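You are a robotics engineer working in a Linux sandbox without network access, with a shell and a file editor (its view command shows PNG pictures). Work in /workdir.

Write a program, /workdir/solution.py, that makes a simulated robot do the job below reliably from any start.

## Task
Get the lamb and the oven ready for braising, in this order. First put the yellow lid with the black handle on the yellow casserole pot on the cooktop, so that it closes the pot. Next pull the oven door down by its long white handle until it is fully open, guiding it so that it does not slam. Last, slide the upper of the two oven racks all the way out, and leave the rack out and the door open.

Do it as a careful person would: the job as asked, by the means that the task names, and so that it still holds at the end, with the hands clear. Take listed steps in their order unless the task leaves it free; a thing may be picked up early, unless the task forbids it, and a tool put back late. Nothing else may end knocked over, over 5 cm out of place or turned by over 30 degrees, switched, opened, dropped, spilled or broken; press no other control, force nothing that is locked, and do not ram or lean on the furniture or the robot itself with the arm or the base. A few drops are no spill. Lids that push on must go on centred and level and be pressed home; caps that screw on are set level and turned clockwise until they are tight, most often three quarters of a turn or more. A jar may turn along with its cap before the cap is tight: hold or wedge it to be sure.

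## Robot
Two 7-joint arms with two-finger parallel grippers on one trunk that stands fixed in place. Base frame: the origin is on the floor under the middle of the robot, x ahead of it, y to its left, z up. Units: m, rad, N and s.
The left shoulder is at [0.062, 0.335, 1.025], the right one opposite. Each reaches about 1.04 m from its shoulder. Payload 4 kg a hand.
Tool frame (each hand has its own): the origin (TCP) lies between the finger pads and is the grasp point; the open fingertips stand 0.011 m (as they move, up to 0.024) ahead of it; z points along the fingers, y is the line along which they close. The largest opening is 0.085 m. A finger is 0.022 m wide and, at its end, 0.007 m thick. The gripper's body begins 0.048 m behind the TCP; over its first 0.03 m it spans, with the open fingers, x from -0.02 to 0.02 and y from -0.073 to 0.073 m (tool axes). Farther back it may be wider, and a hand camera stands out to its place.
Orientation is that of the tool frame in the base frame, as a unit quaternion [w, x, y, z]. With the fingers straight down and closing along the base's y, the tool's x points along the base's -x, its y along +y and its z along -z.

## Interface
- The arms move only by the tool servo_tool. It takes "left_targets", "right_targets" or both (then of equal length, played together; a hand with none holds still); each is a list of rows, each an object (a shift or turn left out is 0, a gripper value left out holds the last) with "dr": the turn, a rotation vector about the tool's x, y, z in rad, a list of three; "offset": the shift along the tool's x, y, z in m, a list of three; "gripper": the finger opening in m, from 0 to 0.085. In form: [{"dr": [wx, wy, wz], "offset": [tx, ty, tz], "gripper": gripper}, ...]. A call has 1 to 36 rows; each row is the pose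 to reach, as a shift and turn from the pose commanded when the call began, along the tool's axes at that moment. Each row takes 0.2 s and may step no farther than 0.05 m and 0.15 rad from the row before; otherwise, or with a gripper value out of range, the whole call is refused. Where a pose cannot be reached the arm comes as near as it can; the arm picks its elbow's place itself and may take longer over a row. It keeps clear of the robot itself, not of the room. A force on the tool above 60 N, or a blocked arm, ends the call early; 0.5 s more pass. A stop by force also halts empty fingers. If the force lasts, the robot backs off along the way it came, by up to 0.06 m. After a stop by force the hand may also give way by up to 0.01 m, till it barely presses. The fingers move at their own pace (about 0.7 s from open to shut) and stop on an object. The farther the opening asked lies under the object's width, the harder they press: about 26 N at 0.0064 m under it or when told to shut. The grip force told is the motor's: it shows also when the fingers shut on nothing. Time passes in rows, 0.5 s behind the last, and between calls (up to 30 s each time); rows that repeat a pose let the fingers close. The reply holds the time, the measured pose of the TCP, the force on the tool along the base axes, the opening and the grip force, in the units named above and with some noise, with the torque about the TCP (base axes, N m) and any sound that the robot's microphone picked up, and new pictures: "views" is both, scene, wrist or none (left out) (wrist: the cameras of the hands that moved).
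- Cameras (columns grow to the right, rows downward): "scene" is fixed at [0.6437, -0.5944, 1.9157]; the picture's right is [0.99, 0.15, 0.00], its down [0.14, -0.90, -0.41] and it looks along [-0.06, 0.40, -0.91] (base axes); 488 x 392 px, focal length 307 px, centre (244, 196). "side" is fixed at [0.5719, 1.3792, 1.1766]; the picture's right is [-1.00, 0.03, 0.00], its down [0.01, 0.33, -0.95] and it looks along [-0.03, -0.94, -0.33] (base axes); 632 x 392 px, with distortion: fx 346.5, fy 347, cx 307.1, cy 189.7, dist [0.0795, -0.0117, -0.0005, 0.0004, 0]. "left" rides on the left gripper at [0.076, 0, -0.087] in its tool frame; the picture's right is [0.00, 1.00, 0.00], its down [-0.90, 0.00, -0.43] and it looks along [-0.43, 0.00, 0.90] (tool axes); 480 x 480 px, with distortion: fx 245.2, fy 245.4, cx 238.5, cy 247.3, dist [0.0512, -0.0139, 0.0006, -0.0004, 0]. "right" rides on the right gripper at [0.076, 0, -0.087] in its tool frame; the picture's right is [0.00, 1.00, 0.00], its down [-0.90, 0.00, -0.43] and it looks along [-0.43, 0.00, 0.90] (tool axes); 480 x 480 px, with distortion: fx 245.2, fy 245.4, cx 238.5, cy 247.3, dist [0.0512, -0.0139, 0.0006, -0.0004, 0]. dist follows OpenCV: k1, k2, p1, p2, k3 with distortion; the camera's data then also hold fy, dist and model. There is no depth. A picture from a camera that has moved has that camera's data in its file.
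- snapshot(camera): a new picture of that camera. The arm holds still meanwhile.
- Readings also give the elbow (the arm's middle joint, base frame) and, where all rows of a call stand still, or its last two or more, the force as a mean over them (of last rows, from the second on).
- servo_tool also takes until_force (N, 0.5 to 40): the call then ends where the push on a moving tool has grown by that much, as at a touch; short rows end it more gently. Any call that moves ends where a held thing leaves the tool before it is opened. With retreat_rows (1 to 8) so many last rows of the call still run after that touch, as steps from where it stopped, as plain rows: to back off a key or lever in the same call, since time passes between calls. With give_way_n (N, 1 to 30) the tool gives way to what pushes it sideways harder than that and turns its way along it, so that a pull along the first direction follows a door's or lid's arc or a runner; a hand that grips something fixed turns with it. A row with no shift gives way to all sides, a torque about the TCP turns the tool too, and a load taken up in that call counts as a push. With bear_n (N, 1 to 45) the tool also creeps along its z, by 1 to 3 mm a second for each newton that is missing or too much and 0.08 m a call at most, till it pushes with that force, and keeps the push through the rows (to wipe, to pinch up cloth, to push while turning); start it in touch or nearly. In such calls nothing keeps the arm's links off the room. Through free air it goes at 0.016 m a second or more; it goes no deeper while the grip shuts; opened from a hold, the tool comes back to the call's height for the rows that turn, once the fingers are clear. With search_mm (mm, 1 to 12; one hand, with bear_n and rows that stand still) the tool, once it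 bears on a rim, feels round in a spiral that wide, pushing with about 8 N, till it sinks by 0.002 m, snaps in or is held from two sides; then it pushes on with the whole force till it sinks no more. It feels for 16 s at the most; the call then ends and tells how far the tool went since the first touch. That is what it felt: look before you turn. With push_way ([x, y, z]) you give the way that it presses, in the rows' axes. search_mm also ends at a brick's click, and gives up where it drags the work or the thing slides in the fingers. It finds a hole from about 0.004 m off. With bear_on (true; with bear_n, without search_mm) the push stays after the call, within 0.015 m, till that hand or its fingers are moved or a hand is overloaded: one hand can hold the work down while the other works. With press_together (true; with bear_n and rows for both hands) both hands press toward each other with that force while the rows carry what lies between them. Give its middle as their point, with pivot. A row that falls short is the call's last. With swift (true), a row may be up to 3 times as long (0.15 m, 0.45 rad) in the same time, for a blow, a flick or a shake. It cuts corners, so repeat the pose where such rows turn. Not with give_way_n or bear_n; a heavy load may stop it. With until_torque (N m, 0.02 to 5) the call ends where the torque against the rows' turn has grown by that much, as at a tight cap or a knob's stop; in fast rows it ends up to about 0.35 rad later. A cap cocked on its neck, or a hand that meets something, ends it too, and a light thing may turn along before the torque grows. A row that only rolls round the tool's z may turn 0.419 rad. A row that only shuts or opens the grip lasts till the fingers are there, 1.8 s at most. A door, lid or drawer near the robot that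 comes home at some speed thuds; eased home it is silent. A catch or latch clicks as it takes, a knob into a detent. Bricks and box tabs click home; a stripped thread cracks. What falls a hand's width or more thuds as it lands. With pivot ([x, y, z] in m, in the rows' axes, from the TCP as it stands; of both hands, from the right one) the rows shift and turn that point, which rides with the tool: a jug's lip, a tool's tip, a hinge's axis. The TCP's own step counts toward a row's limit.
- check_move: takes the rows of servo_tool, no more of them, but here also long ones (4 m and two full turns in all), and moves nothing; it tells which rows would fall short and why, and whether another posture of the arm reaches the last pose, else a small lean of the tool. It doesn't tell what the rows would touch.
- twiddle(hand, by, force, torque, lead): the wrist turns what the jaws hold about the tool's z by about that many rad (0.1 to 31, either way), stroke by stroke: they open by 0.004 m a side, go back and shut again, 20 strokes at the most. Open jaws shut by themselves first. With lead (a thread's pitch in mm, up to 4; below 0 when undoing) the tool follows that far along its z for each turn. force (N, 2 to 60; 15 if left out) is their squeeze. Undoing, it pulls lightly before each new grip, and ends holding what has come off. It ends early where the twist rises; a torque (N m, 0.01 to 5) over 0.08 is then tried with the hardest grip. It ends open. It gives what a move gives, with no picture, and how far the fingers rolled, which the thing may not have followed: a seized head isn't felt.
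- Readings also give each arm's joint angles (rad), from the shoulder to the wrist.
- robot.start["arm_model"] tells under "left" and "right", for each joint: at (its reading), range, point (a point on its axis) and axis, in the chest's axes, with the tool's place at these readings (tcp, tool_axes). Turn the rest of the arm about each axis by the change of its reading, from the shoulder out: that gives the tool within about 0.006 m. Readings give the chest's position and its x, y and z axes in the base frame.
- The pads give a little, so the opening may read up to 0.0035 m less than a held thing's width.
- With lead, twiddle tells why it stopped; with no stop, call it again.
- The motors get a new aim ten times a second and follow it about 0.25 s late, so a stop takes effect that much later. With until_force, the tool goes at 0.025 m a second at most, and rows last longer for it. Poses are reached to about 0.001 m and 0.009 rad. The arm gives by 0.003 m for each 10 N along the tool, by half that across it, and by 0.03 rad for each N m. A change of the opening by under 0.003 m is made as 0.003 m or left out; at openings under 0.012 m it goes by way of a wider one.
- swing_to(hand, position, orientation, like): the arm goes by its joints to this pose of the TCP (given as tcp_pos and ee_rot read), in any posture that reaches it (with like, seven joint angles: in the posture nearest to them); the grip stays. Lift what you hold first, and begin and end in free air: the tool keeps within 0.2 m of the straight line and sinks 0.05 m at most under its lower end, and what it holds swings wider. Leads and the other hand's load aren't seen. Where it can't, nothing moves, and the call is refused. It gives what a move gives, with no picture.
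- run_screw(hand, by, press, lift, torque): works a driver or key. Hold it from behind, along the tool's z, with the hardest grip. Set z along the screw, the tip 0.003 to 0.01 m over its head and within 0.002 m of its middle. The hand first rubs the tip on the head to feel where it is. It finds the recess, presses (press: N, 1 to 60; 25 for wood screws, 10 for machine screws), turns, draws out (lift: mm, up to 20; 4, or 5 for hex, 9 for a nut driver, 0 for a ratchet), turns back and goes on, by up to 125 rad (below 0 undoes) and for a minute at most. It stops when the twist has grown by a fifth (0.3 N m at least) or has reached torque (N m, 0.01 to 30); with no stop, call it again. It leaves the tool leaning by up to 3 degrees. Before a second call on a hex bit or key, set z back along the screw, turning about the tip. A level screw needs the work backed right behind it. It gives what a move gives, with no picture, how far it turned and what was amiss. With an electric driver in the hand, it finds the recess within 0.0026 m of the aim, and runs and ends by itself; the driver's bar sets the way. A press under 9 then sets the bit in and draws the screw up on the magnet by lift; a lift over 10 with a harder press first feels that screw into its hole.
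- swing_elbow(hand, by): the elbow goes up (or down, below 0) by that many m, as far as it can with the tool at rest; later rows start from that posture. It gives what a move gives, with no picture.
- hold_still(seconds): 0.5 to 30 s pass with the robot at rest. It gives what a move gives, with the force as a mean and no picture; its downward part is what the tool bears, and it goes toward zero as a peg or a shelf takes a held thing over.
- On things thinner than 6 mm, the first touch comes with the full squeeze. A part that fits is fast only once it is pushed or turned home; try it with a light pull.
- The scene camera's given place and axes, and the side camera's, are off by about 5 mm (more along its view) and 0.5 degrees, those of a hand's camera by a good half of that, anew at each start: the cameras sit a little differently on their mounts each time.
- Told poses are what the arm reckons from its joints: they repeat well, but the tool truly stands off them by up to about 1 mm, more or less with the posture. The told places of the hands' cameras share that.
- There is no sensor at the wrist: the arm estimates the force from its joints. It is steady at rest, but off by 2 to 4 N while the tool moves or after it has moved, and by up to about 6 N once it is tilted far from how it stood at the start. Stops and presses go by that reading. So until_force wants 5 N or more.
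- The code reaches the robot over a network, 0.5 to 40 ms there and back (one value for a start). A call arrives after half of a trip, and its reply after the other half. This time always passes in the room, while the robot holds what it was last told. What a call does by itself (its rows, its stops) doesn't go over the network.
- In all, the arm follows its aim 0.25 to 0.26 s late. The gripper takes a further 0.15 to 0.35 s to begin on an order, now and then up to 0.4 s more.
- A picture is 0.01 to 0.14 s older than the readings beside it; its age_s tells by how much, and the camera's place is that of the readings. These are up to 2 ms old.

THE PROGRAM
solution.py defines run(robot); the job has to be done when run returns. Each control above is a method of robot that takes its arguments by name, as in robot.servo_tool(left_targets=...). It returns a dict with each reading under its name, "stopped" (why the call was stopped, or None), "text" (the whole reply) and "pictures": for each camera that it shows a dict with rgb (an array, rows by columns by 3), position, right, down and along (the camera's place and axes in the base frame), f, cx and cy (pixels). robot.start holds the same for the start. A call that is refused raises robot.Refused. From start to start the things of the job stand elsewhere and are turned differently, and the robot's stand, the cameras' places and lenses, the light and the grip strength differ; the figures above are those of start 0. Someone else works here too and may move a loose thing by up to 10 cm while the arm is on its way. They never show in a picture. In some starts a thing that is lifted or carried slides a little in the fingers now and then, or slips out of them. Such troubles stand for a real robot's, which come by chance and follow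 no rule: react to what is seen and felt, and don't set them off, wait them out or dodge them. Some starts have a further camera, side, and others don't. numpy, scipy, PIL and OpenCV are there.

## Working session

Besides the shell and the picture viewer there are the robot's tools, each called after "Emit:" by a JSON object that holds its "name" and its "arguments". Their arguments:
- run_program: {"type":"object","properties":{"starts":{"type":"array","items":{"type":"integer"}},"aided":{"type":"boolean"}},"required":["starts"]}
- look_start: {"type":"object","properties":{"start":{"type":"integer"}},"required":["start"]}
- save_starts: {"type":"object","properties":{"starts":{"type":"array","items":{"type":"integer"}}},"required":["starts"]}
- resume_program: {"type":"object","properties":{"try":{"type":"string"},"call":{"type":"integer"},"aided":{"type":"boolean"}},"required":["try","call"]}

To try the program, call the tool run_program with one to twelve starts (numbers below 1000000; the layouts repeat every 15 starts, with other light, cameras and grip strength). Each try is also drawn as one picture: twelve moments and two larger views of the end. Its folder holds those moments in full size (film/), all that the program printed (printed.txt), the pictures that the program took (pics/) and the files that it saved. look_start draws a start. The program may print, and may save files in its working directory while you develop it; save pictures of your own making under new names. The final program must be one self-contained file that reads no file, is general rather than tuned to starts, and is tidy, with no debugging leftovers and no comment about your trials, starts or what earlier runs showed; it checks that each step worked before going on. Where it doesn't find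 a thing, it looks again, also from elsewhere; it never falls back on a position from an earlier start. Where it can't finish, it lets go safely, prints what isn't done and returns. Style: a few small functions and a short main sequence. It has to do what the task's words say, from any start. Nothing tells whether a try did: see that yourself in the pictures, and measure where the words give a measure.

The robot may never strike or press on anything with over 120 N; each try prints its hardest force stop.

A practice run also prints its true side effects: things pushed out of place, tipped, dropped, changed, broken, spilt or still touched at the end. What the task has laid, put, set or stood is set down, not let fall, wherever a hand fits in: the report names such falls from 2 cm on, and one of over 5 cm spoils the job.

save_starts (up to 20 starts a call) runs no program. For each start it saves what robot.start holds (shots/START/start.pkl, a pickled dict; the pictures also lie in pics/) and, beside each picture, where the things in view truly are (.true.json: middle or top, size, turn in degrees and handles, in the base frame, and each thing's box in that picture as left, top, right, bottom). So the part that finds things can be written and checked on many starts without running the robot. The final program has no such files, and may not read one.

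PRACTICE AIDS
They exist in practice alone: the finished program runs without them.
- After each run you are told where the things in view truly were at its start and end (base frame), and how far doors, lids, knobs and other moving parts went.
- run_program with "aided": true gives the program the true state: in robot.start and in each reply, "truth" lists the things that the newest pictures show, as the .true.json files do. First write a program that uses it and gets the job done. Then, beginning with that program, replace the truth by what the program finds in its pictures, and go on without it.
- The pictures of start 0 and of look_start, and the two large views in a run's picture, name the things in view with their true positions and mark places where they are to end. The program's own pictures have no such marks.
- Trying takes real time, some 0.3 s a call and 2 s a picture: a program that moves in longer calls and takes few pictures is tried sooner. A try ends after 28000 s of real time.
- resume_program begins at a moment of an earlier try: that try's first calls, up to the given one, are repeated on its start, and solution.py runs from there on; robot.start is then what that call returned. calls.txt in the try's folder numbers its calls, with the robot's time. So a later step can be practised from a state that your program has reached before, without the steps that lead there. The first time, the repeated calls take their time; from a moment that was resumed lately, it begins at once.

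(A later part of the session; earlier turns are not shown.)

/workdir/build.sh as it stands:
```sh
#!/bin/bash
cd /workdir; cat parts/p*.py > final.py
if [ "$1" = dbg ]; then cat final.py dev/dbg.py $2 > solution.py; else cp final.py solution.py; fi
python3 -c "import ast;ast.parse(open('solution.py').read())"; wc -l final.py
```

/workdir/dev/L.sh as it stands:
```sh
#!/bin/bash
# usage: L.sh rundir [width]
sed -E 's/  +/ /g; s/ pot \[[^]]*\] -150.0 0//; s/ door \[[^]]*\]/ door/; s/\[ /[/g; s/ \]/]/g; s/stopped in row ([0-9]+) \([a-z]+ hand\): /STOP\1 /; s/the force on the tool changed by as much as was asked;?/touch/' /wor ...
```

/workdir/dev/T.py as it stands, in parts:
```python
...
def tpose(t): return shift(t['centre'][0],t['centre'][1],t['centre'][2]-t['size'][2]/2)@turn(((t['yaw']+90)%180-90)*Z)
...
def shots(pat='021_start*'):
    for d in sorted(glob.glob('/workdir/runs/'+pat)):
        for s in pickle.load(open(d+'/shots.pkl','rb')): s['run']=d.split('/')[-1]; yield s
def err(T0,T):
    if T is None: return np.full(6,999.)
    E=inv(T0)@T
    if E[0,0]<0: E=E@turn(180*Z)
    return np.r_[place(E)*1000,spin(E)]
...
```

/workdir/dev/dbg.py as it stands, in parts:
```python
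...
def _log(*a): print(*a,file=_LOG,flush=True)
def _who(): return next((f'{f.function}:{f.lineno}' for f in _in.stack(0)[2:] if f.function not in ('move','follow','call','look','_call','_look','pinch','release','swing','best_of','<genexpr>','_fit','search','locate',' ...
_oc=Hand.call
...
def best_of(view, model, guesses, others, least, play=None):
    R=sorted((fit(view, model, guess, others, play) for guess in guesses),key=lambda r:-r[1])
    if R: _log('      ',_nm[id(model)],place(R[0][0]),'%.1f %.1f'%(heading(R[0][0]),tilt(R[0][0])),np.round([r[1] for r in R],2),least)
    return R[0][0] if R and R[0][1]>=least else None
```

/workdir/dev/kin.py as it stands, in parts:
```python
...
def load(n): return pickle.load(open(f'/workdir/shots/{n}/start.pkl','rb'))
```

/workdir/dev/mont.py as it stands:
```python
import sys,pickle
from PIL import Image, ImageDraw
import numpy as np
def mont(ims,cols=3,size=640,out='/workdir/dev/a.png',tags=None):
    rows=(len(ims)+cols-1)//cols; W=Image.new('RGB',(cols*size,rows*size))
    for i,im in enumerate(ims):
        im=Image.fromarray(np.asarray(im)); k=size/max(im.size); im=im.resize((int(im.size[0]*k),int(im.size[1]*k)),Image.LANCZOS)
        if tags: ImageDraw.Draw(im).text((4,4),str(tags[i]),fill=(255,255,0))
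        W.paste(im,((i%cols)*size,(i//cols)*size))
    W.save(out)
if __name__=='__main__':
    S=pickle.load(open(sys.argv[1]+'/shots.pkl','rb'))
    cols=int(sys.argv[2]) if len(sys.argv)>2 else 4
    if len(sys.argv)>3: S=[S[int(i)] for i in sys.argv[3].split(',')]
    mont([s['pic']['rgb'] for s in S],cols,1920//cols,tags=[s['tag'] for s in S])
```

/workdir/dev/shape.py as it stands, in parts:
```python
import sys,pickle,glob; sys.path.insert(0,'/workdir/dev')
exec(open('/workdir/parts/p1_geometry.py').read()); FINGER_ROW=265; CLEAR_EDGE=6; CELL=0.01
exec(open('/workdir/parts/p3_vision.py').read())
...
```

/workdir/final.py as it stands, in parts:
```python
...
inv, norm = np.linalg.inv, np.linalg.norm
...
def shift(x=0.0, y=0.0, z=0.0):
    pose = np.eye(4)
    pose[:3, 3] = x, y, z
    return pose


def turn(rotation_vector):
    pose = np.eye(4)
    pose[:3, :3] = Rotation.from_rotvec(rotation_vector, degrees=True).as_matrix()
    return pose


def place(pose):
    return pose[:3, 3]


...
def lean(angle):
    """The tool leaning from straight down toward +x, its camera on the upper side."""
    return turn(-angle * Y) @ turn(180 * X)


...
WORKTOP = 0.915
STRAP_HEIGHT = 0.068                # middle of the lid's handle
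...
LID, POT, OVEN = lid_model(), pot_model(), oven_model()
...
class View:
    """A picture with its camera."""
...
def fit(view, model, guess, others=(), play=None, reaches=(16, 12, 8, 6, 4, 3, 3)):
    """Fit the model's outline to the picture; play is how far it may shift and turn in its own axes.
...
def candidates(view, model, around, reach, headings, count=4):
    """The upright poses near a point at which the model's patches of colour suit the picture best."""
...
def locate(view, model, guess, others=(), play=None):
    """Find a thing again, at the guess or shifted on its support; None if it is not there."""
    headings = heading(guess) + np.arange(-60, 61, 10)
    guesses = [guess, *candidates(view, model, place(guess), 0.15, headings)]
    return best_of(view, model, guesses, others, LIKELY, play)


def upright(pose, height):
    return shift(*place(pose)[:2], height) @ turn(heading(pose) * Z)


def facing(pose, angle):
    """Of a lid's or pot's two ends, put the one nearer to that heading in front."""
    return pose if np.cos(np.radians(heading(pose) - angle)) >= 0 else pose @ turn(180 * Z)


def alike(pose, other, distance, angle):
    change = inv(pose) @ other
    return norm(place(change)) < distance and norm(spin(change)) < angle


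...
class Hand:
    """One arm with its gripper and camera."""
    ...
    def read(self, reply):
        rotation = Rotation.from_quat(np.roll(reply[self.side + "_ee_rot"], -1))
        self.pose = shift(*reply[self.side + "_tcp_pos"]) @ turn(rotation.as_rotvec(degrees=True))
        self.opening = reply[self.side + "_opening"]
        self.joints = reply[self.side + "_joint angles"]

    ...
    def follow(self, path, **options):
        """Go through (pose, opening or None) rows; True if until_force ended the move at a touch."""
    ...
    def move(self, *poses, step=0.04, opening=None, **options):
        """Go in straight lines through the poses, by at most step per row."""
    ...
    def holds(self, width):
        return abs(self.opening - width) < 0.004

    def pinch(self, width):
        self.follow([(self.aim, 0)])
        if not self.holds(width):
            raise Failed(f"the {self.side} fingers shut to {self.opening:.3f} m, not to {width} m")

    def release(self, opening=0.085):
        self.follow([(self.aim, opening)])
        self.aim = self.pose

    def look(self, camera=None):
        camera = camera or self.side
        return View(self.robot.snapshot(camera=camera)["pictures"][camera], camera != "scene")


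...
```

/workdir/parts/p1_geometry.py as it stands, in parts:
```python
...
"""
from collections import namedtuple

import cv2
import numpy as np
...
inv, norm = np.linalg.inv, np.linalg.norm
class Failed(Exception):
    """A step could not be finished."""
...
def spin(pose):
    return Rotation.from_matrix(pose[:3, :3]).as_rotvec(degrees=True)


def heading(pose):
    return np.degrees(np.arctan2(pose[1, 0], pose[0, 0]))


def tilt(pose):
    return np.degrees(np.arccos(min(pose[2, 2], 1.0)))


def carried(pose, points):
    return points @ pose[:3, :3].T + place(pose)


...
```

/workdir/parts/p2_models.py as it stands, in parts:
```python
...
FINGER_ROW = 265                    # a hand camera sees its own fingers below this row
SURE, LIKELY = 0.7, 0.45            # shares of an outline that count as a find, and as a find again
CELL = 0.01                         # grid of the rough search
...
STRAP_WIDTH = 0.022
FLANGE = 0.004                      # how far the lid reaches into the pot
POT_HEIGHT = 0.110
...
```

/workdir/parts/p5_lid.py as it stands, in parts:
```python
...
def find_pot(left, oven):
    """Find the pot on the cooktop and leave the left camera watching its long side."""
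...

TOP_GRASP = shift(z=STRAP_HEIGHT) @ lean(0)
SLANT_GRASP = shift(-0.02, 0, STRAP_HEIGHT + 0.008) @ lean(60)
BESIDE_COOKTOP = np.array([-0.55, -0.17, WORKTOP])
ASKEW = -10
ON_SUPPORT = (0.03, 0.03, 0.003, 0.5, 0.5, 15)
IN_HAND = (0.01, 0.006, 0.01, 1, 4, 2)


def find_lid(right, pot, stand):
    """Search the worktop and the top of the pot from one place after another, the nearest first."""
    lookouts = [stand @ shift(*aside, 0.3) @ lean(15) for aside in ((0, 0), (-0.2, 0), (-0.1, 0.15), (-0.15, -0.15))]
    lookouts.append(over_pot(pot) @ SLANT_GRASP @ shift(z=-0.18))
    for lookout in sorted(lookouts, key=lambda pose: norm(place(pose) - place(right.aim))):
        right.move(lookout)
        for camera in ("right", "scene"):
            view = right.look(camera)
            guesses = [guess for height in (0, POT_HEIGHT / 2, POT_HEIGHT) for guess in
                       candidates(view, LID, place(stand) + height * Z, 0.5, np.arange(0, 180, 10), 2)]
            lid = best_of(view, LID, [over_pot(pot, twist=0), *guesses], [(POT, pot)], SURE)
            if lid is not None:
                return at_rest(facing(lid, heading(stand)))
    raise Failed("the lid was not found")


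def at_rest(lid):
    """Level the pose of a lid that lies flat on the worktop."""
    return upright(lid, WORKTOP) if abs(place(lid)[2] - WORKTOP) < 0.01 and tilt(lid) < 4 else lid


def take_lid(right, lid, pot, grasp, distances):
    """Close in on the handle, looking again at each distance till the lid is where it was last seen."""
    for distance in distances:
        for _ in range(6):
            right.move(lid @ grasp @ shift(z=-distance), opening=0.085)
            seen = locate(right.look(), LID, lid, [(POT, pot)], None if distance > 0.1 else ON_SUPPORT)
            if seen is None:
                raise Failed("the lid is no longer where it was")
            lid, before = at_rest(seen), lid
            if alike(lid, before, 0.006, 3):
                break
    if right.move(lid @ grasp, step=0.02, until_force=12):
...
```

Emit:
{"name": "resume_program", "arguments": {"try": "runs/027_start0", "call": 26, "aided": true}}

```text
start 0: the program ran to its end; ended at 121 s after 67 calls; force stops 0; side effects: none; picture: runs/028_start0/film.png
truly, at the start (base frame, m): casserole lid middle [0.435, -0.354, 0.952], turned 27.0 degrees; casserole pot middle [0.922, -0.38, 0.97], turned -150.0 degrees; oven door middle [0.834, 0.057, 0.516], turned to -0.0 degrees (shut 0.0, open 88.0); front right burner knob middle [0.597, -0.144, 0.848], turned to 0.0 degrees (shut 0.0, open 190.0)
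truly, at the end (base frame, m): casserole lid middle [0.534, -0.462, 0.952], turned 16.0 degrees; casserole pot middle [0.922, -0.38, 0.97], turned -150.0 degrees; oven door middle [0.834, 0.057, 0.516], turned to -0.0 degrees (shut 0.0, open 88.0); back right burner knob middle [0.667, -0.073, 0.848], turned to 0.0 degrees (shut 0.0, open 190.0); front right burner knob middle [0.597, -0.144, 0.848], turned to 0.0 degrees (shut 0.0, open 190.0); mushroom gills middle [0.347, -0.768, 0.958], turned -115.0 degrees; mushroom gills middle [0.366, -0.773, 0.958], turned -115.0 degrees; mushroom gills middle [0.335, -0.773, 0.958], turned -115.0 degrees; top kitchen unit drawer middle [0.482, -0.561, 0.79], slid to 0.0 (shut 0.0, open 0.635); oven dial middle [0.816, 0.075, 0.848], turned to 0.0 degrees (shut 0.0, open 240.0); onion wedge middle [0.872, -0.328, 0.969], turned -1.0 degrees; onion wedge middle [0.917, -0.302, 0.97], turned 27.0 degrees; portobello mushroom middle [0.354, -0.799, 0.951], turned -115.0 degrees; lamb shank middle [0.873, -0.366, 0.952], turned -146.0 degrees; pink cutting board middle [0.636, -0.707, 0.922], turned -135.0 degrees; onion wedge middle [0.951, -0.343, 0.981], turned 167.0 degrees
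truly, parts that move: oven door turns from 0 (shut) to 88 (open) degrees: -0 at the start, -0 to -0 on the way, -0 at the end; front right burner knob turns from 0 (shut) to 190 (open) degrees: 0 at the start, 0 to 0 on the way, 0 at the end; oven dial turns from 0 (shut) to 240 (open) degrees: 0 at the start, 0 to 0 on the way, 0 at the end; back right burner knob turns from 0 (shut) to 190 (open) degrees: 0 at the start, 0 to 0 on the way, 0 at the end; back left burner knob turns from 0 (shut) to 190 (open) degrees: 0 at the start, 0 to 0 on the way, 0 at the end; front left burner knob turns from 0 (shut) to 190 (open) degrees: 0 at the start, 0 to 0 on the way, 0 at the end; top kitchen unit drawer slides from 0 (shut) to 635 (open) mm: 0 at the start, 0 to 0 on the way, 0 at the end; second kitchen unit drawer slides from 0 (shut) to 635 (open) mm: 0 at the start, 0 to 0 on the way, 0 at the end
grasp -0.012 -0.004 60
  touch False
   pinched [-0.6 -2.5 -0. ] tilt 0 handtilt 0.2 op 0.0239 [-0.58  0.4   0.17  2.27 -1.79  0.93  2.58]
   stopped in row 2 (right hand): the held thing left the tool; the commanded pose is now the measured one
grasp -0.02 -0.004 60
  touch False
   pinched [ 1.  -1.4  0.2] tilt 0 handtilt 0.2 op 0.0221 [-0.61  0.38  0.22  2.31 -1.76  0.98  2.6 ]
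   up4 [ 0.6 -1.4  0.4] tilt 0 handtilt 0.8 op 0.0221 [-0.58  0.26  0.22  2.26 -1.63  0.91  2.39]
   up14 [ 1.7 -1.1 -9.9] tilt 2 handtilt 0.6 op 0.0221 [-0.56  0.07  0.22  2.07 -1.31  0.92  1.91]
   out [ 1.9 -1.1 -9.2] tilt 2 handtilt 0.5 op 0.0221 [-0.5   0.15  0.19  1.98 -1.35  0.85  1.87]
   back [ -1.9  -2.1 -18. ] tilt 3 handtilt 0.1 op 0.0221 [-0.56  0.07  0.22  2.08 -1.33  0.92  1.93]
   down [ -2.8  -2.7 -18.1] tilt 4 handtilt 0.1 op 0.0221 [-0.58  0.27  0.23  2.26 -1.64  0.93  2.4 ]
grasp -0.012 -0.004 66
  touch False
   pinched [-0.2 -1.6  0.7] tilt 0 handtilt 0.3 op 0.0252 [-0.6   0.46  0.25  2.35 -1.87  1.12  2.75]
   up4 [-10.   -4.3 -11.6] tilt 13 handtilt 0.1 op 0.0252 [-0.59  0.35  0.26  2.31 -1.78  1.07  2.58]
   up14 [-12.9  -5.  -15.9] tilt 17 handtilt 0.4 op 0.0252 [-0.56  0.11  0.26  2.14 -1.51  0.98  2.12]
   out [-13.4  -5.6 -15.1] tilt 17 handtilt 0.4 op 0.0252 [-0.5   0.19  0.22  2.04 -1.56  0.9   2.09]
   back [-13.3  -5.8 -15.6] tilt 17 handtilt 0.4 op 0.0252 [-0.56  0.11  0.26  2.14 -1.51  0.98  2.12]
   down [-11.5  -4.4 -16.2] tilt 14 handtilt 1.7 op 0.0239 [-0.6   0.35  0.26  2.32 -1.8   1.1   2.61]
grasp -0.02 0.008 60
  touch False
   pinched [ 0.4 -1.  -0.2] tilt 0 handtilt 0.2 op 0.0221 [-0.59  0.34  0.29  2.31 -1.68  1.01  2.54]
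   up4 [ 0.8 -1.6 -1.6] tilt 1 handtilt 0.6 op 0.0221 [-0.57  0.23  0.3   2.25 -1.56  0.97  2.34]
   up14 [-1.7 -2.7 -7.5] tilt 4 handtilt 0.2 op 0.0221 [-0.54  0.04  0.3   2.06 -1.28  0.97  1.88]
   out [-1.9 -1.6 -7.2] tilt 5 handtilt 0.4 op 0.0221 [-0.49  0.13  0.26  1.96 -1.31  0.91  1.84]
   back [-2.8 -2.3 -7.8] tilt 6 handtilt 0.3 op 0.0221 [-0.54  0.04  0.3   2.06 -1.28  0.97  1.88]
   down [-3.4 -2.5 -8.2] tilt 6 handtilt 0.3 op 0.0221 [-0.57  0.24  0.3   2.26 -1.57  0.98  2.35]
```

```bash
cd /workdir; cat > dev/x2.py <<'E'

def _tl(r):
    r=r.snapshot(camera='right'); tr=r['truth']; tr=tr['things'] if isinstance(tr,dict) else tr
    t=[t for t in tr if t['name']=='casserole lid'][0]; return t
def run(robot):
    robot.start=robot.hold_still(seconds=0.5)
    left, right = Hand(robot, "left"), Hand(robot, "right")
    for ln in (60,):
      for dx in (-0.012,-0.016,-0.02,-0.025,-0.03):
        t=_tl(robot); lid=shift(*t['centre'][:2],WORKTOP)@turn(((t['yaw']+90)%180-90)*Z)
        right.move(lid@shift(dx,0,STRAP_HEIGHT)@lean(ln)@shift(z=-0.06),opening=0.05)
        out=[]
        for dz in (0.004,0.001,-0.002,-0.005,-0.008):
            G=shift(dx,0,STRAP_HEIGHT+dz)@lean(ln)
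            right.move(lid@G,step=0.02); right.follow([(right.aim,0)])
            out.append((dz,round((place(inv(lid)@right.pose)[2]-STRAP_HEIGHT)*1000,1).item(),right.opening)); right.follow([(right.aim,0.05)])
        print(ln,dx,out)
        right.move(lid@G@shift(z=-0.1))
E
./build.sh dbg dev/x2.py
```

```text
723 final.py
```

Emit:
{"name": "resume_program", "arguments": {"try": "runs/027_start0", "call": 26, "aided": true}}

```text
start 0: the program ran to its end; ended at 144 s after 91 calls; force stops 0; side effects: none; picture: runs/029_start0/film.png
truly, at the start (base frame, m): casserole lid middle [0.435, -0.354, 0.952], turned 27.0 degrees; casserole pot middle [0.922, -0.38, 0.97], turned -150.0 degrees; oven door middle [0.834, 0.057, 0.516], turned to -0.0 degrees (shut 0.0, open 88.0); front right burner knob middle [0.597, -0.144, 0.848], turned to 0.0 degrees (shut 0.0, open 190.0)
truly, at the end (base frame, m): casserole lid middle [0.56, -0.447, 0.952], turned 18.0 degrees; casserole pot middle [0.922, -0.38, 0.97], turned -150.0 degrees; oven door middle [0.834, 0.057, 0.516], turned to -0.0 degrees (shut 0.0, open 88.0); back right burner knob middle [0.667, -0.073, 0.848], turned to 0.0 degrees (shut 0.0, open 190.0); top kitchen unit drawer middle [0.482, -0.561, 0.79], slid to 0.0 (shut 0.0, open 0.635); front right burner knob middle [0.597, -0.144, 0.848], turned to 0.0 degrees (shut 0.0, open 190.0); mushroom gills middle [0.366, -0.773, 0.958], turned -115.0 degrees; oven dial middle [0.816, 0.075, 0.848], turned to 0.0 degrees (shut 0.0, open 240.0); mushroom gills middle [0.347, -0.768, 0.958], turned -115.0 degrees; pink cutting board middle [0.636, -0.707, 0.922], turned -135.0 degrees; onion wedge middle [0.872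, -0.328, 0.969], turned -1.0 degrees; onion wedge middle [0.917, -0.302, 0.97], turned 27.0 degrees; mushroom gills middle [0.335, -0.773, 0.958], turned -115.0 degrees; portobello mushroom middle [0.354, -0.799, 0.951], turned -115.0 degrees; lamb shank middle [0.873, -0.366, 0.952], turned -146.0 degrees; onion wedge middle [0.951, -0.343, 0.981], turned 167.0 degrees
truly, parts that move: oven door turns from 0 (shut) to 88 (open) degrees: -0 at the start, -0 to -0 on the way, -0 at the end; front right burner knob turns from 0 (shut) to 190 (open) degrees: 0 at the start, 0 to 0 on the way, 0 at the end; back right burner knob turns from 0 (shut) to 190 (open) degrees: 0 at the start, 0 to 0 on the way, 0 at the end; oven dial turns from 0 (shut) to 240 (open) degrees: 0 at the start, 0 to 0 on the way, 0 at the end; top kitchen unit drawer slides from 0 (shut) to 635 (open) mm: 0 at the start, 0 to 0 on the way, 0 at the end; second kitchen unit drawer slides from 0 (shut) to 635 (open) mm: 0 at the start, 0 to 0 on the way, 0 at the end
60 -0.012 [(0.004, 3.6, 0.0221), (0.001, 0.6, 0.0221), (-0.002, -2.0, 0.0231), (-0.005, -5.7, 0.0244), (-0.008, -7.9, 0.0247)]
60 -0.016 [(0.004, 4.2, 0.0221), (0.001, 0.9, 0.0221), (-0.002, -2.4, 0.0221), (-0.005, -5.4, 0.0229), (-0.008, -8.0, 0.0239)]
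60 -0.02 [(0.004, 3.8, 0.0221), (0.001, 0.6, 0.0221), (-0.002, -2.5, 0.0221), (-0.005, -5.6, 0.0224), (-0.008, -8.0, 0.0229)]
60 -0.025 [(0.004, 3.7, 0.0221), (0.001, 0.4, 0.0221), (-0.002, -2.0, 0.0221), (-0.005, -5.0, 0.0221), (-0.008, -7.7, 0.0216)]
60 -0.03 [(0.004, 3.9, 0.0221), (0.001, 0.5, 0.0221), (-0.002, -2.2, 0.0221), (-0.005, -5.3, 0.0221), (-0.008, -7.9, 0.0216)]
```

```bash
cd /workdir; for s in 6 9; do dev/L.sh 027_start$s 150 | sed -E 's/ q=\[[^]]*\]//; s/F=\[[^]]*\]//' | sed -n '/find_lid/,/stand_lid/p' | head -28 | grep -v watch | grep -v "^ pot"; echo; done; for s in 2 3 6 9 12; do dev/L.sh 027_start$s 150 | sed -E 's/ q=\[[^]]*\]//' | grep -E "take_lid:460|seat_lid|set_down:46[78]|ease_door_home:634|pull_rack:694" | tr '\n' '|' | sed -E 's/ +[0-9.]+ [rl] //g; s/p=\[[^ ]* [^ ]* /z=/g; s/STOP[0-9]+ touch[^|]*/T/g'; echo; done
```

```text
 19.8 r find_lid:431 p=[0.4423 -0.2935 1.2152]  op=0.0851 
 LOOK 3 right find_lid:433 lid [0.52, -0.262, 0.952] -73.0 0 door -0.0
 lid [0.5227 -0.2591 0.9146] 106.5 1.0 [0.86 0.84 0.84 0.35 0.14 0.11 0.] 0.7
 lid [0.5176 -0.2554 0.9177] 106.1 1.6 [0.1] 0.45
 23.9 r take_lid:451 p=[0.5229 -0.2596 1.1828]  op=0.0851 
 LOOK 5 right take_lid:452 lid [0.52, -0.262, 0.952] -73.0 0 door -0.0
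 lid [0.5205 -0.2589 0.9144] 106.8 0.5 [0.96 0.95 0.22 0.17 0.17] 0.45
 25.6 r take_lid:451 p=[0.5203 -0.2593 1.0628]  op=0.0851 
 LOOK 6 right take_lid:452 lid [0.52, -0.262, 0.952] -73.0 0 door -0.0
 lid [0.5205 -0.2608 0.9142] 106.6 0.0 [0.89 0.88 0.24 0.13 0.06] 0.45
 27.0 r take_lid:451 p=[0.5198 -0.2609 1.0228]  op=0.0851 
 LOOK 7 right take_lid:452 lid [0.52, -0.262, 0.952] -73.0 0 door -0.0
 lid [0.5206 -0.2613 0.9145] 106.6 0.1 [0.88 0.87 0.87 0.35 0.06] 0.45
 29.5 r take_lid:458 p=[0.5203 -0.2611 0.9825]  op=0.0851 
 31.2 r take_lid:460 p=[0.52 -0.2611 0.983]  op=0.0217 
 32.3 r stand_lid:476 p=[0.5199 -0.2616 1.0074]  op=0.0217 
 43.3 r find_lid:431 p=[0.5852 -0.4048 1.2154]  op=0.0851 
 LOOK 8 right find_lid:433 lid [0.583, -0.405, 0.952] -162.0 0 door -0.0
 lid [0.5851 -0.4037 0.9166] 17.5 0.2 [0.98 0.98 0.98 0.98 0.34 0.26 0.] 0.7
 lid [0.5773 -0.4048 0.9189] 17.5 0.8 [0.95] 0.45
 46.9 r take_lid:451 p=[0.5009 -0.4306 1.0303]  op=0.0851 
 LOOK 10 right take_lid:452 lid [0.583, -0.405, 0.952] -162.0 0 door -0.0
 lid [0.5858 -0.4048 0.9164] 17.5 0.4 [0.99 0.99 0.15 0.1 0.08] 0.45
 48.1 r take_lid:451 p=[0.5343 -0.4198 1.0108]  op=0.0851 

 20.2 r find_lid:431 p=[0.4461 -0.2994 1.2144]  op=0.0852 
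 LOOK 3 right find_lid:433 lid [0.447, -0.454, 0.952] 46.0 0 door -0.0
 lid [0.4478 -0.4528 0.9128] 46.4 1.4 [0.94 0.94 0.47 0.43 0.05 0.05 0.] 0.7
 lid [0.4426 -0.4552 0.9199] 46.8 0.2 [0.19] 0.45
 22.7 r take_lid:451 p=[0.4474 -0.4531 1.1824]  op=0.0852 
 LOOK 5 right take_lid:452 lid [0.447, -0.454, 0.952] 46.0 0 door -0.0
 lid [0.4467 -0.4553 0.912] 45.8 0.7 [0.98 0.98 0.37 0.37 0.14] 0.45
 25.2 r take_lid:451 p=[0.4468 -0.4554 1.063]  op=0.0852 
 LOOK 6 right take_lid:452 lid [0.447, -0.454, 0.952] 46.0 0 door -0.0
 lid [0.4456 -0.4555 0.9128] 45.8 0.1 [0.94 0.94 0.34 0.08 0.04] 0.45
 26.5 r take_lid:451 p=[0.4456 -0.4557 1.0226]  op=0.0852 
 LOOK 7 right take_lid:452 lid [0.447, -0.454, 0.952] 46.0 0 door -0.0
 lid [0.4449 -0.4561 0.913] 45.8 0.2 [0.9 0.89 0.08 0.07 0.06] 0.45
 29.3 r take_lid:458 p=[0.4448 -0.4562 0.9832]  op=0.0852 
 31.7 r take_lid:460 p=[0.4452 -0.4566 0.9834]  op=0.0216 
 32.8 r stand_lid:476 p=[0.4444 -0.4562 1.0064]  op=0.0216 
 42.0 r find_lid:431 p=[0.589 -0.4102 1.2153]  op=0.0852 
 LOOK 8 right find_lid:433 lid [0.592, -0.408, 0.952] 19.0 0 door -0.0
 lid [0.5923 -0.4084 0.9128] 19.0 0.7 [0.98 0.98 0.98 0.98 0.3 0.2 0.] 0.7
 lid [0.5882 -0.4088 0.9211] 19.0 1.3 [0.94] 0.45
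 45.4 r take_lid:451 p=[0.5075 -0.4386 1.031]  op=0.0852 
 LOOK 10 right take_lid:452 lid [0.592, -0.408, 0.952] 19.0 0 door -0.0
 lid [0.5941 -0.4068 0.9137] 19.2 0.3 [1. 1. 0.12 0.11 0.08] 0.45
 46.6 r take_lid:451 p=[0.5424 -0.4246 1.011]  op=0.0852 

take_lid:460 z=0.9828] F=[-3.5 -5. 0.6] op=0.0216 |set_down:467 z=0.983] F=[-0.8 -1.1 -13.8] op=0.0216 T|set_down:468 z=0.9808] F=[-0.1 -1.3 -0.7] op=0.0852 |take_lid:460 z=0.9915] F=[2.2 -4.3 0.2] op=0.0219 |seat_lid:515 z=1.1028] F=[-0.8 -0.7 -6.3] op=0.0219 |seat_lid:520 z=1.0991] F=[0.5 -0.7 -5.7] op=0.0219 |set_down:467 z=1.0989] F=[3.4 -0.1 -6.1] op=0.0219 T|set_down:468 z=1.0921] F=[0.8 0.5 0.7] op=0.0852 |ease_door_home:634 z=0.32] F=[-1.3 0.2 1.2] op=0.0204 T|pull_rack:694 z=0.5959] F=[1.3 0.3 0.] op=0.008 |pull_rack:694 z=0.596] F=[0.8 0.9 -0.7] op=0.008 T|
take_lid:460 z=0.9829] F=[2.1 -4.5 0.2] op=0.0215 |set_down:467 z=0.9828] F=[-0.1 -0.9 -14.2] op=0.0215 T|set_down:468 z=0.9818] F=[-0.2 -0.1 0.] op=0.0851 |take_lid:460 z=0.9908] F=[-0.1 -3.4 -1.3] op=0.0218 |seat_lid:515 z=1.1021] F=[-9.6 -0.3 -11.3] op=0.0218 |seat_lid:520 z=1.0977] F=[-3. -2.5 -8.6] op=0.0218 |set_down:467 z=1.0974] F=[2. -2. -6.6] op=0.0218 T|set_down:468 z=1.0923] F=[-0.9 -2.2 -0.9] op=0.0847 |ease_door_home:634 z=0.32] F=[-1.4 1.3 0.7] op=0.0204 T|pull_rack:694 z=0.5953] F=[1.8 2.3 3.] op=0.0081 |pull_rack:694 z=0.5956] F=[0.5 2.4 0.8] op=0.0081 T|
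take_lid:460 z=0.983] F=[-0.8 0.4 1.7] op=0.0217 |set_down:467 z=0.9833] F=[-2. 0.6 -10.6] op=0.0217 T|set_down:468 z=0.9824] F=[0.2 0.1 1.5] op=0.0851 |take_lid:460 z=0.9907] F=[1.3 -4.5 1.9] op=0.022 |seat_lid:515 z=1.1038] F=[3. -3.7 -5.] op=0.022 |seat_lid:520 z=1.1023] F=[0.2 -0.5 -3.2] op=0.022 |seat_lid:525 z=1.1003] F=[3.2 -0.3 -4.9] op=0.022 |set_down:467 z=1.1001] F=[2.8 0.8 -3.8] op=0.022 T|set_down:468 z=1.0944] F=[1.2 -1.2 2.5] op=0.0851 |ease_door_home:634 z=0.3209] F=[-1.4 -0.6 3.5] op=0.0196 T|pull_rack:694 z=0.5962] F=[0.6 -5.6 3.8] op=0.008 |pull_rack:694 z=0.5963] F=[1. -3. -0.5] op=0.008 T|
take_lid:460 z=0.9834] F=[0.7 -2.2 0.9] op=0.0216 |set_down:467 z=0.9834] F=[1.5 0.3 -11.5] op=0.0216 T|set_down:468 z=0.9822] F=[0.7 -1.4 -0.7] op=0.0852 |take_lid:460 z=0.9906] F=[3.4 -0.6 1.4] op=0.022 |seat_lid:515 z=1.1058] F=[-3.9 0.2 -4.7] op=0.022 |seat_lid:520 z=1.1019] F=[0.9 1.2 -4.4] op=0.022 |set_down:467 z=1.1015] F=[2.4 1.3 -2.6] op=0.022 T|set_down:468 z=1.0956] F=[2.4 -1.2 2.3] op=0.0848 |ease_door_home:634 z=0.3204] F=[-3.4 -0.1 2.1] op=0.0196 T|pull_rack:694 z=0.5968] F=[2. -4.3 0.4] op=0.008 |pull_rack:694 z=0.5969] F=[2.1 -4.1 -0.2] op=0.008 T|
take_lid:460 z=0.9829] F=[-2.1 -2.4 1.7] op=0.0218 |set_down:467 z=0.9827] F=[0.5 0. -10.6] op=0.0218 T|set_down:468 z=0.9832] F=[-0.5 0.4 1.2] op=0.0847 |take_lid:460 z=0.9905] F=[1.9 -2.9 -0.8] op=0.0221 |seat_lid:515 z=1.1016] F=[0.5 -0.2 -9.8] op=0.0221 |seat_lid:520 z=1.0982] F=[3.6 -1.1 -6.8] op=0.0221 |set_down:467 z=1.098] F=[0.8 -1.7 -6.5] op=0.0221 T|set_down:468 z=1.0917] F=[2.1 -0.8 0.] op=0.0853 |ease_door_home:634 z=0.3199] F=[-0.1 0.2 0.6] op=0.0201 T|pull_rack:694 z=0.5956] F=[2.4 -4.8 1.] op=0.0082 |pull_rack:694 z=0.5956] F=[2.7 -2.4 0.] op=0.0082 T|
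```

```bash
cd /workdir; python3 - <<'E'
import json,glob,pickle
for n in range(15):
    for f in sorted(glob.glob(f'shots/{n}/pics/*scene.true.json')):
        t=json.load(open(f)); t=t['things'] if isinstance(t,dict) else t
        print(n,[(x['centre'],x['yaw']) for x in t if x['name'] in('casserole lid','casserole pot')])
for d in sorted(glob.glob('runs/02[17]_start*')):
    try: S=pickle.load(open(d+'/shots.pkl','rb'))
    except Exception as e: continue
    L=[]
    for k,s in enumerate(S[:9]):
        c=[(tuple(x['centre'][:2]),x['yaw']) for x in s['truth'] or [] if x['name']=='casserole lid']
        if c and (not L or L[-1][1]!=c[0]): L.append((k,c[0],s['tag']))
    print(d,L[:3])
E
```

```text
0 [([0.435, -0.354, 0.952], 27.0), ([0.922, -0.38, 0.97], -150.0)]
1 [([0.302, -0.441, 0.952], 33.0), ([0.958, -0.345, 0.97], -150.0)]
2 [([0.444, -0.477, 0.952], 148.0), ([0.958, -0.345, 0.97], -150.0)]
3 [([0.488, -0.479, 0.952], -161.0), ([0.922, -0.38, 0.97], -150.0)]
4 [([0.506, -0.341, 0.952], -107.0), ([0.922, -0.38, 0.97], -150.0)]
5 [([0.454, -0.287, 0.952], 55.0), ([0.922, -0.38, 0.97], -150.0)]
6 [([0.52, -0.262, 0.952], -73.0), ([0.958, -0.345, 0.97], -150.0)]
7 [([0.425, -0.368, 0.952], 48.0), ([0.958, -0.344, 0.97], -150.0)]
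8 [([0.388, -0.37, 0.952], 134.0), ([0.958, -0.344, 0.97], -150.0)]
9 [([0.447, -0.454, 0.952], 46.0), ([0.958, -0.345, 0.97], -150.0)]
10 [([0.434, -0.378, 0.952], 116.0), ([0.922, -0.38, 0.97], -150.0)]
11 [([0.458, -0.363, 0.952], -66.0), ([0.958, -0.345, 0.97], -150.0)]
12 [([0.443, -0.431, 0.952], 135.0), ([0.958, -0.345, 0.97], -150.0)]
13 [([0.561, -0.337, 0.952], -138.0), ([0.958, -0.344, 0.97], -150.0)]
14 [([0.491, -0.386, 0.952], -120.0), ([0.922, -0.38, 0.97], -150.0)]
runs/021_start0 [(0, ((0.435, -0.354), 27.0), 'survey'), (6, ((0.556, -0.444), 30.0), 'stage'), (7, ((0.556, -0.443), 30.0), 'staged')]
runs/021_start1 [(0, ((0.302, -0.441), 33.0), 'survey'), (6, ((0.591, -0.407), 30.0), 'stage')]
runs/021_start10 [(0, ((0.434, -0.378), 116.0), 'survey'), (5, ((0.434, -0.377), 116.0), 'grip'), (6, ((0.556, -0.441), 31.0), 'stage')]
runs/021_start11 [(0, ((0.458, -0.363), -66.0), 'survey'), (5, ((0.415, -0.392), -67.0), 'grip')]
runs/021_start12 [(0, ((0.443, -0.431), 135.0), 'survey'), (6, ((0.59, -0.406), -151.0), 'stage'), (7, ((0.59, -0.407), -150.0), 'staged')]
runs/021_start3 [(0, ((0.488, -0.479), -161.0), 'survey'), (6, ((0.556, -0.442), -150.0), 'stage'), (7, ((0.555, -0.442), -150.0), 'staged')]
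runs/021_start4 [(0, ((0.506, -0.341), -107.0), 'survey'), (6, ((0.556, -0.442), -150.0), 'stage'), (7, ((0.555, -0.442), -150.0), 'staged')]
runs/021_start5 [(0, ((0.454, -0.287), 55.0), 'survey'), (6, ((0.556, -0.442), 30.0), 'stage')]
runs/021_start6 [(0, ((0.52, -0.262), -73.0), 'survey'), (4, ((0.518, -0.267), -73.0), 'over0.08'), (5, ((0.492, -0.338), -74.0), 'grip')]
runs/021_start7 [(0, ((0.425, -0.368), 48.0), 'survey'), (6, ((0.59, -0.407), 30.0), 'stage')]
runs/021_start8 [(0, ((0.388, -0.37), 134.0), 'survey'), (6, ((0.591, -0.405), -150.0), 'stage')]
runs/021_start9 [(0, ((0.447, -0.454), 46.0), 'survey'), (4, ((0.45, -0.454), 46.0), 'over0.08'), (5, ((0.544, -0.461), 46.0), 'grip')]
runs/027_start0 [(0, ((0.435, -0.354), 27.0), 'find_oven:389'), (8, ((0.558, -0.445), 18.0), 'find_lid:433')]
runs/027_start12 [(0, ((0.443, -0.431), 135.0), 'find_oven:389'), (8, ((0.591, -0.409), -163.0), 'find_lid:433')]
runs/027_start2 [(0, ((0.444, -0.477), 148.0), 'find_oven:389'), (8, ((0.599, -0.409), -163.0), 'find_lid:433')]
runs/027_start3 [(0, ((0.488, -0.479), -161.0), 'find_oven:389'), (7, ((0.53, -0.45), -160.0), 'take_lid:452'), (8, ((0.559, -0.429), -161.0), 'take_lid:452')]
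runs/027_start6 [(0, ((0.52, -0.262), -73.0), 'find_oven:389'), (8, ((0.583, -0.405), -162.0), 'find_lid:433')]
runs/027_start9 [(0, ((0.447, -0.454), 46.0), 'find_oven:389'), (8, ((0.592, -0.408), 19.0), 'find_lid:433')]
```

```bash
cd /workdir; cat > dev/c1.py <<'E'
exec(open('/workdir/dev/T.py').read())
import sys
IN_HAND = (0.01, 0.006, 0.01, 1, 4, 2)
for d in sorted(sum((glob.glob('/workdir/runs/'+p) for p in sys.argv[1:]),[])):
    S=pickle.load(open(d+'/shots.pkl','rb'))
    for k,s in enumerate(S):
        if not s['tag'].startswith('watch'): continue
        th={t['name']:t for t in s['truth']}
        if 'casserole lid' not in th or th['casserole lid']['centre'][2]>1.07 or th['casserole lid']['centre'][2]<1.05: continue
        L=tpose(th['casserole lid']); L[2,3]=th['casserole lid']['centre'][2]-0.037; P=tpose(th['casserole pot']); v=View(s['pic'],True)
        p,ps=fit(v,POT,P,[(LID,L)]); l,ls=fit(v,LID,L@shift(-0.003,0.003,-0.002),[(POT,p)],IN_HAND)
        print(d[-11:],k,'true',err(P@shift(z=0.106),L),'seen',err(p@shift(z=0.106),l),'%.2f %.2f'%(ps,ls))
E
python3 dev/c1.py '026*' '027*'
```

```text
/026_start1 19 true [ -4.8   1.6   4.    0.    0.  -10. ] seen [-3.7  2.2  4.2  0.7  1.7 -9.2] 0.92 0.44
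/026_start1 21 true [-3.1  0.6  0.   0.   0.   1. ] seen [-3.3 -1.5  0.8 -0.3  0.6  0.7] 0.93 0.64
027_start12 14 true [  0.1   2.2   4.    0.    0.  -10. ] seen [  0.2   4.    7.7  -0.6  -0.  -10.5] 0.85 0.76
027_start12 16 true [-0.9  0.5  0.   0.   0.   0. ] seen [-1.6  1.6  3.5 -0.6 -0.1 -0.5] 0.88 0.91
/027_start2 14 true [  0.5   0.9   4.    0.    0.  -10. ] seen [-0.4  3.2  5.7 -0.5 -0.1 -9.6] 0.80 0.73
/027_start2 16 true [1.  1.7 0.  0.  0.  0. ] seen [ 0.2  3.5  2.1 -0.6 -0.1  0.9] 0.78 0.87
/027_start3 16 true [ -1.5   5.5   4.    0.    0.  -10. ] seen [-1.4  3.2  5.7 -0.3  0.9 -9.9] 0.92 0.77
/027_start3 18 true [ 0.5  0.9  0.   0.   0.  -1. ] seen [ 0.7 -2.1  0.7 -0.3  0.2 -0.9] 0.92 0.91
/027_start6 14 true [ -3.2  -1.6   4.    0.    0.  -10. ] seen [-3.1 -1.8  7.1 -0.3  0.  -9.9] 0.86 0.77
/027_start6 16 true [-0.5 -0.9  0.   0.   0.   0. ] seen [-0.6 -1.5  2.4 -0.3 -0.3  0.3] 0.86 0.87
/027_start9 14 true [ -2.5   3.7   4.    0.    0.  -10. ] seen [ -2.    3.9   7.5  -0.5   0.5 -10.9] 0.90 0.78
/027_start9 16 true [-0.5 -0.9  0.   0.   0.   0. ] seen [-1.4 -0.8  3.1 -0.6  0.1 -1.2] 0.83 0.89
```

```bash
cd /workdir; python3 - <<'E'
s=open('parts/p5_lid.py').read()
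a=s.index('TOP_GRASP = ')
new='''TOP_GRASP = shift(z=STRAP_HEIGHT) @ lean(0)
SLANT_GRASP = shift(-0.021, 0, STRAP_HEIGHT - 0.003) @ lean(60)
RIGHT_SHOULDER = np.array([0.062, -0.335])
TOP_REACH = 0.6                     # how far from the shoulder a lid can be taken from above
BESIDE_COOKTOP = np.array([-0.55, -0.17, WORKTOP])
ASKEW = -10
ON_SUPPORT = (0.03, 0.03, 0.003, 0.5, 0.5, 15)
IN_HAND = (0.01, 0.006, 0.01, 1, 4, 2)


def find_lid(right, pot, stand):
    """Search the worktop and the top of the pot from one place after another, the nearest first."""
    lookouts = [stand @ shift(*aside, 0.3) @ lean(15) for aside in ((0, 0), (-0.2, 0), (-0.1, 0.15), (-0.15, -0.15))]
    lookouts.append(over_pot(pot) @ SLANT_GRASP @ shift(z=-0.2))
    for lookout in sorted(lookouts, key=lambda pose: norm(place(pose) - place(right.aim))):
        right.move(lookout)
        for camera in ("right", "scene"):
            view = right.look(camera)
            guesses = [guess for height in (0, POT_HEIGHT / 2, POT_HEIGHT) for guess in
                       candidates(view, LID, place(stand) + height * Z, 0.5, np.arange(0, 180, 10), 2)]
            lid = best_of(view, LID, [over_pot(pot, twist=0), *guesses], [(POT, pot)], SURE)
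            if lid is not None:
                return at_rest(facing(lid, heading(stand)))
    raise Failed("the lid was not found")


def at_rest(lid):
    """Level the pose of a lid that lies flat on the worktop."""
    return upright(lid, WORKTOP) if abs(place(lid)[2] - WORKTOP) < 0.005 and tilt(lid) < 2.5 else lid


def take_lid(right, lid, pot, grasp):
    """Close in on the handle, looking again till the lid is where it was last seen; return its pose in the hand."""
    for distance in (0.1, 0.04):
        for _ in range(6):
            right.move(lid @ grasp @ shift(z=-distance), opening=0.085)
            seen = locate(right.look(), LID, lid, [(POT, pot)], ON_SUPPORT)
            if seen is None:
                raise Failed("the lid is no longer where it was")
            lid, before = at_rest(seen), lid
            if alike(lid, before, 0.006, 3):
                break
    if right.move(lid @ grasp, step=0.02, until_force=12):
        raise Failed("the hand met something on its way to the lid's handle")
    right.pinch(STRAP_WIDTH)
    if right.opening > STRAP_WIDTH + 0.0007:  # the knuckles have it, not the pads
        right.release(0.04)
        right.move(shift(z=0.005) @ right.aim)
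        right.pinch(STRAP_WIDTH)
    return inv(right.aim) @ lid


def in_hand(right, view, held, pot):
    """The lid's pose in the hand anew, since it may have slid."""
    guesses = [shift(z=-drop) @ right.pose @ held for drop in (0, 0.008, 0.016)]
    lid = best_of(view, LID, guesses, [(POT, pot)], LIKELY, IN_HAND)
    if lid is None or not right.holds(STRAP_WIDTH):
        raise Failed("the lid does not sit right in the fingers")
    return inv(right.pose) @ lid


def set_down(right):
    """Lower a held lid till it stands, open the fingers and draw them back."""
    if right.holds(STRAP_WIDTH):
        right.move(shift(z=WORKTOP + STRAP_HEIGHT - 0.02 - place(right.aim)[2]) @ right.aim, step=0.005, until_force=9)
    right.release()
    with suppress(Failed):
        right.move(shift(z=0.02) @ right.aim @ shift(z=-0.06))


def stand_lid(right, lid, pot, stand):
    """Carry the lid, low over the worktop, to where the slanting hand can take it."""
    far = norm(place(lid)[:2] - RIGHT_SHOULDER) > TOP_REACH and abs(heading(inv(stand) @ lid)) < 45
    held = take_lid(right, lid, pot, SLANT_GRASP if far else TOP_GRASP)
    lid, clear = right.aim @ held, shift(z=0.025)
    right.move(clear @ right.aim, step=0.012)
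    right.move(clear @ upright(stand, place(lid)[2]) @ inv(held), step=0.03)


def over_pot(pot, along=0.0, across=0.0, above=0.0, twist=ASKEW):
    """A pose of the lid, from riding on the middle of the rim."""
    return pot @ shift(along, across, POT_HEIGHT + above) @ turn(twist * Z)


def watch(left, lid, pot):
    """The lid and the pot as the left camera sees them, both in one picture."""
    view = left.look()
    pot = locate(view, POT, pot, [(LID, lid)])
    if pot is None:
        raise Failed("the pot is no longer in sight")
    return best_of(view, LID, [lid], [(POT, pot)], FAINT, IN_HAND), pot


def bring_to_pot(left, right, held, pot):
    """Hold the lid over the near rim; return its pose in the hand and the pot's, both by the right camera."""
    right.move(shift(z=POT_HEIGHT + 0.035) @ right.aim, step=0.025)
    held = in_hand(right, right.look(), held, pot)
    for _ in range(4):
        right.move(over_pot(pot, -0.19, above=0.03) @ inv(held), step=0.03)
        before, (_, pot) = pot, watch(left, right.pose @ held, pot)
        if alike(pot, before, 0.015, 4):
            break
    view = right.look()
    held = in_hand(right, view, held, pot)
    near = best_of(view, POT, [pot], [(LID, right.pose @ held)], LIKELY, (0.005, 0.006, 0.004, 0.5, 0.5, 2))
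    return held, pot if near is None else near


def seat_lid(left, right, held, pot, start, twist):
    """Slide the lid to the middle, turn it straight, and stir it till the hand feels it drop in."""
    def tool(*where):
        return over_pot(pot, *where) @ inv(held)

    right.move(tool(start, 0, 0.01, twist), tool(0, 0, 0.01, twist), tool(0, 0, 0.003, twist), step=0.01)
    lid, seen = watch(left, right.pose @ held, pot)
    if lid is not None:
        pot = pot @ shift(-np.clip(place(inv(seen) @ lid)[0], -0.02, 0.02))
    riding = place(right.pose)[2]
    right.move(tool(0, 0, 0.003, twist), tool(0, 0, 0, 0), tool(0, 0, -FLANGE, 0), step=0.008)
    for radius in (0.003, 0.005, 0.007):
        if riding - place(right.pose)[2] > 0.7 * FLANGE:
            break
        circle = [tool(1.3 * radius * np.cos(a), radius * np.sin(a), -FLANGE, 0) for a in np.linspace(0, 2 * np.pi, 13)]
        right.move(*circle, tool(0, 0, -FLANGE, 0))


def closes(lid, pot):
    offset = inv(over_pot(pot, above=-FLANGE, twist=0)) @ lid
    return np.all(abs(place(offset)) < (0.006, 0.008, 0.007)) and norm(spin(offset)) < 4


def advance_lid(left, right, lid, pot, stand):
    """Take the lid one stage on from where it lies; it is still in the hand afterwards."""
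    if place(lid)[2] > WORKTOP + POT_HEIGHT - 0.02:
        held = take_lid(right, lid, pot, SLANT_GRASP)
        offset = inv(pot) @ right.aim @ held
        seat_lid(left, right, held, pot, place(offset)[0], ASKEW if place(offset)[0] < -0.03 else heading(offset))
    elif alike(lid, stand, 0.03, 10):
        held, pot = bring_to_pot(left, right, take_lid(right, lid, pot, SLANT_GRASP), pot)
        seat_lid(left, right, held, pot, -0.14, ASKEW)
    else:
        stand_lid(right, lid, pot, stand)


def close_pot(left, right, oven):
    pot = find_pot(left, oven)
    stand = shift(*carried(oven, BESIDE_COOKTOP)) @ turn((heading(pot) + ASKEW) * Z)
    right.move(right.aim @ turn(np.degrees(right.joints[6]) * Z))
    for _ in range(14):
        lid = find_lid(right, pot, stand)
        seen, pot = watch(left, lid, pot)
        if seen is not None and closes(seen, pot):
            return
        try:
            advance_lid(left, right, lid, pot, stand)
        except Failed as trouble:
            print(f"Starting over with the lid: {trouble}")
            if right.holds(STRAP_WIDTH) and norm(place(inv(pot) @ right.pose)[:2]) > 0.13:
                right.move(shift(*(place(stand) - place(right.aim))[:2]) @ right.aim)
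        set_down(right)
    raise Failed("the lid would not go on")
'''
open('parts/p5_lid.py','w').write(s[:a]+new)
s=open('parts/p2_models.py').read()
s=s.replace('SURE, LIKELY = 0.7, 0.45            # shares of an outline that count as a find, and as a find again','SURE, LIKELY, FAINT = 0.7, 0.45, 0.3  # share of an outline needed: the better the guess, the less')
open('parts/p2_models.py','w').write(s)
s=open('parts/p1_geometry.py').read()
s=s.replace('from collections import namedtuple\n','from collections import namedtuple\nfrom contextlib import suppress\n')
open('parts/p1_geometry.py','w').write(s)
E
sed -i 's/f.function}:{f.lineno}/f.function}/' dev/dbg.py
./build.sh dbg
```

```text
737 final.py
```

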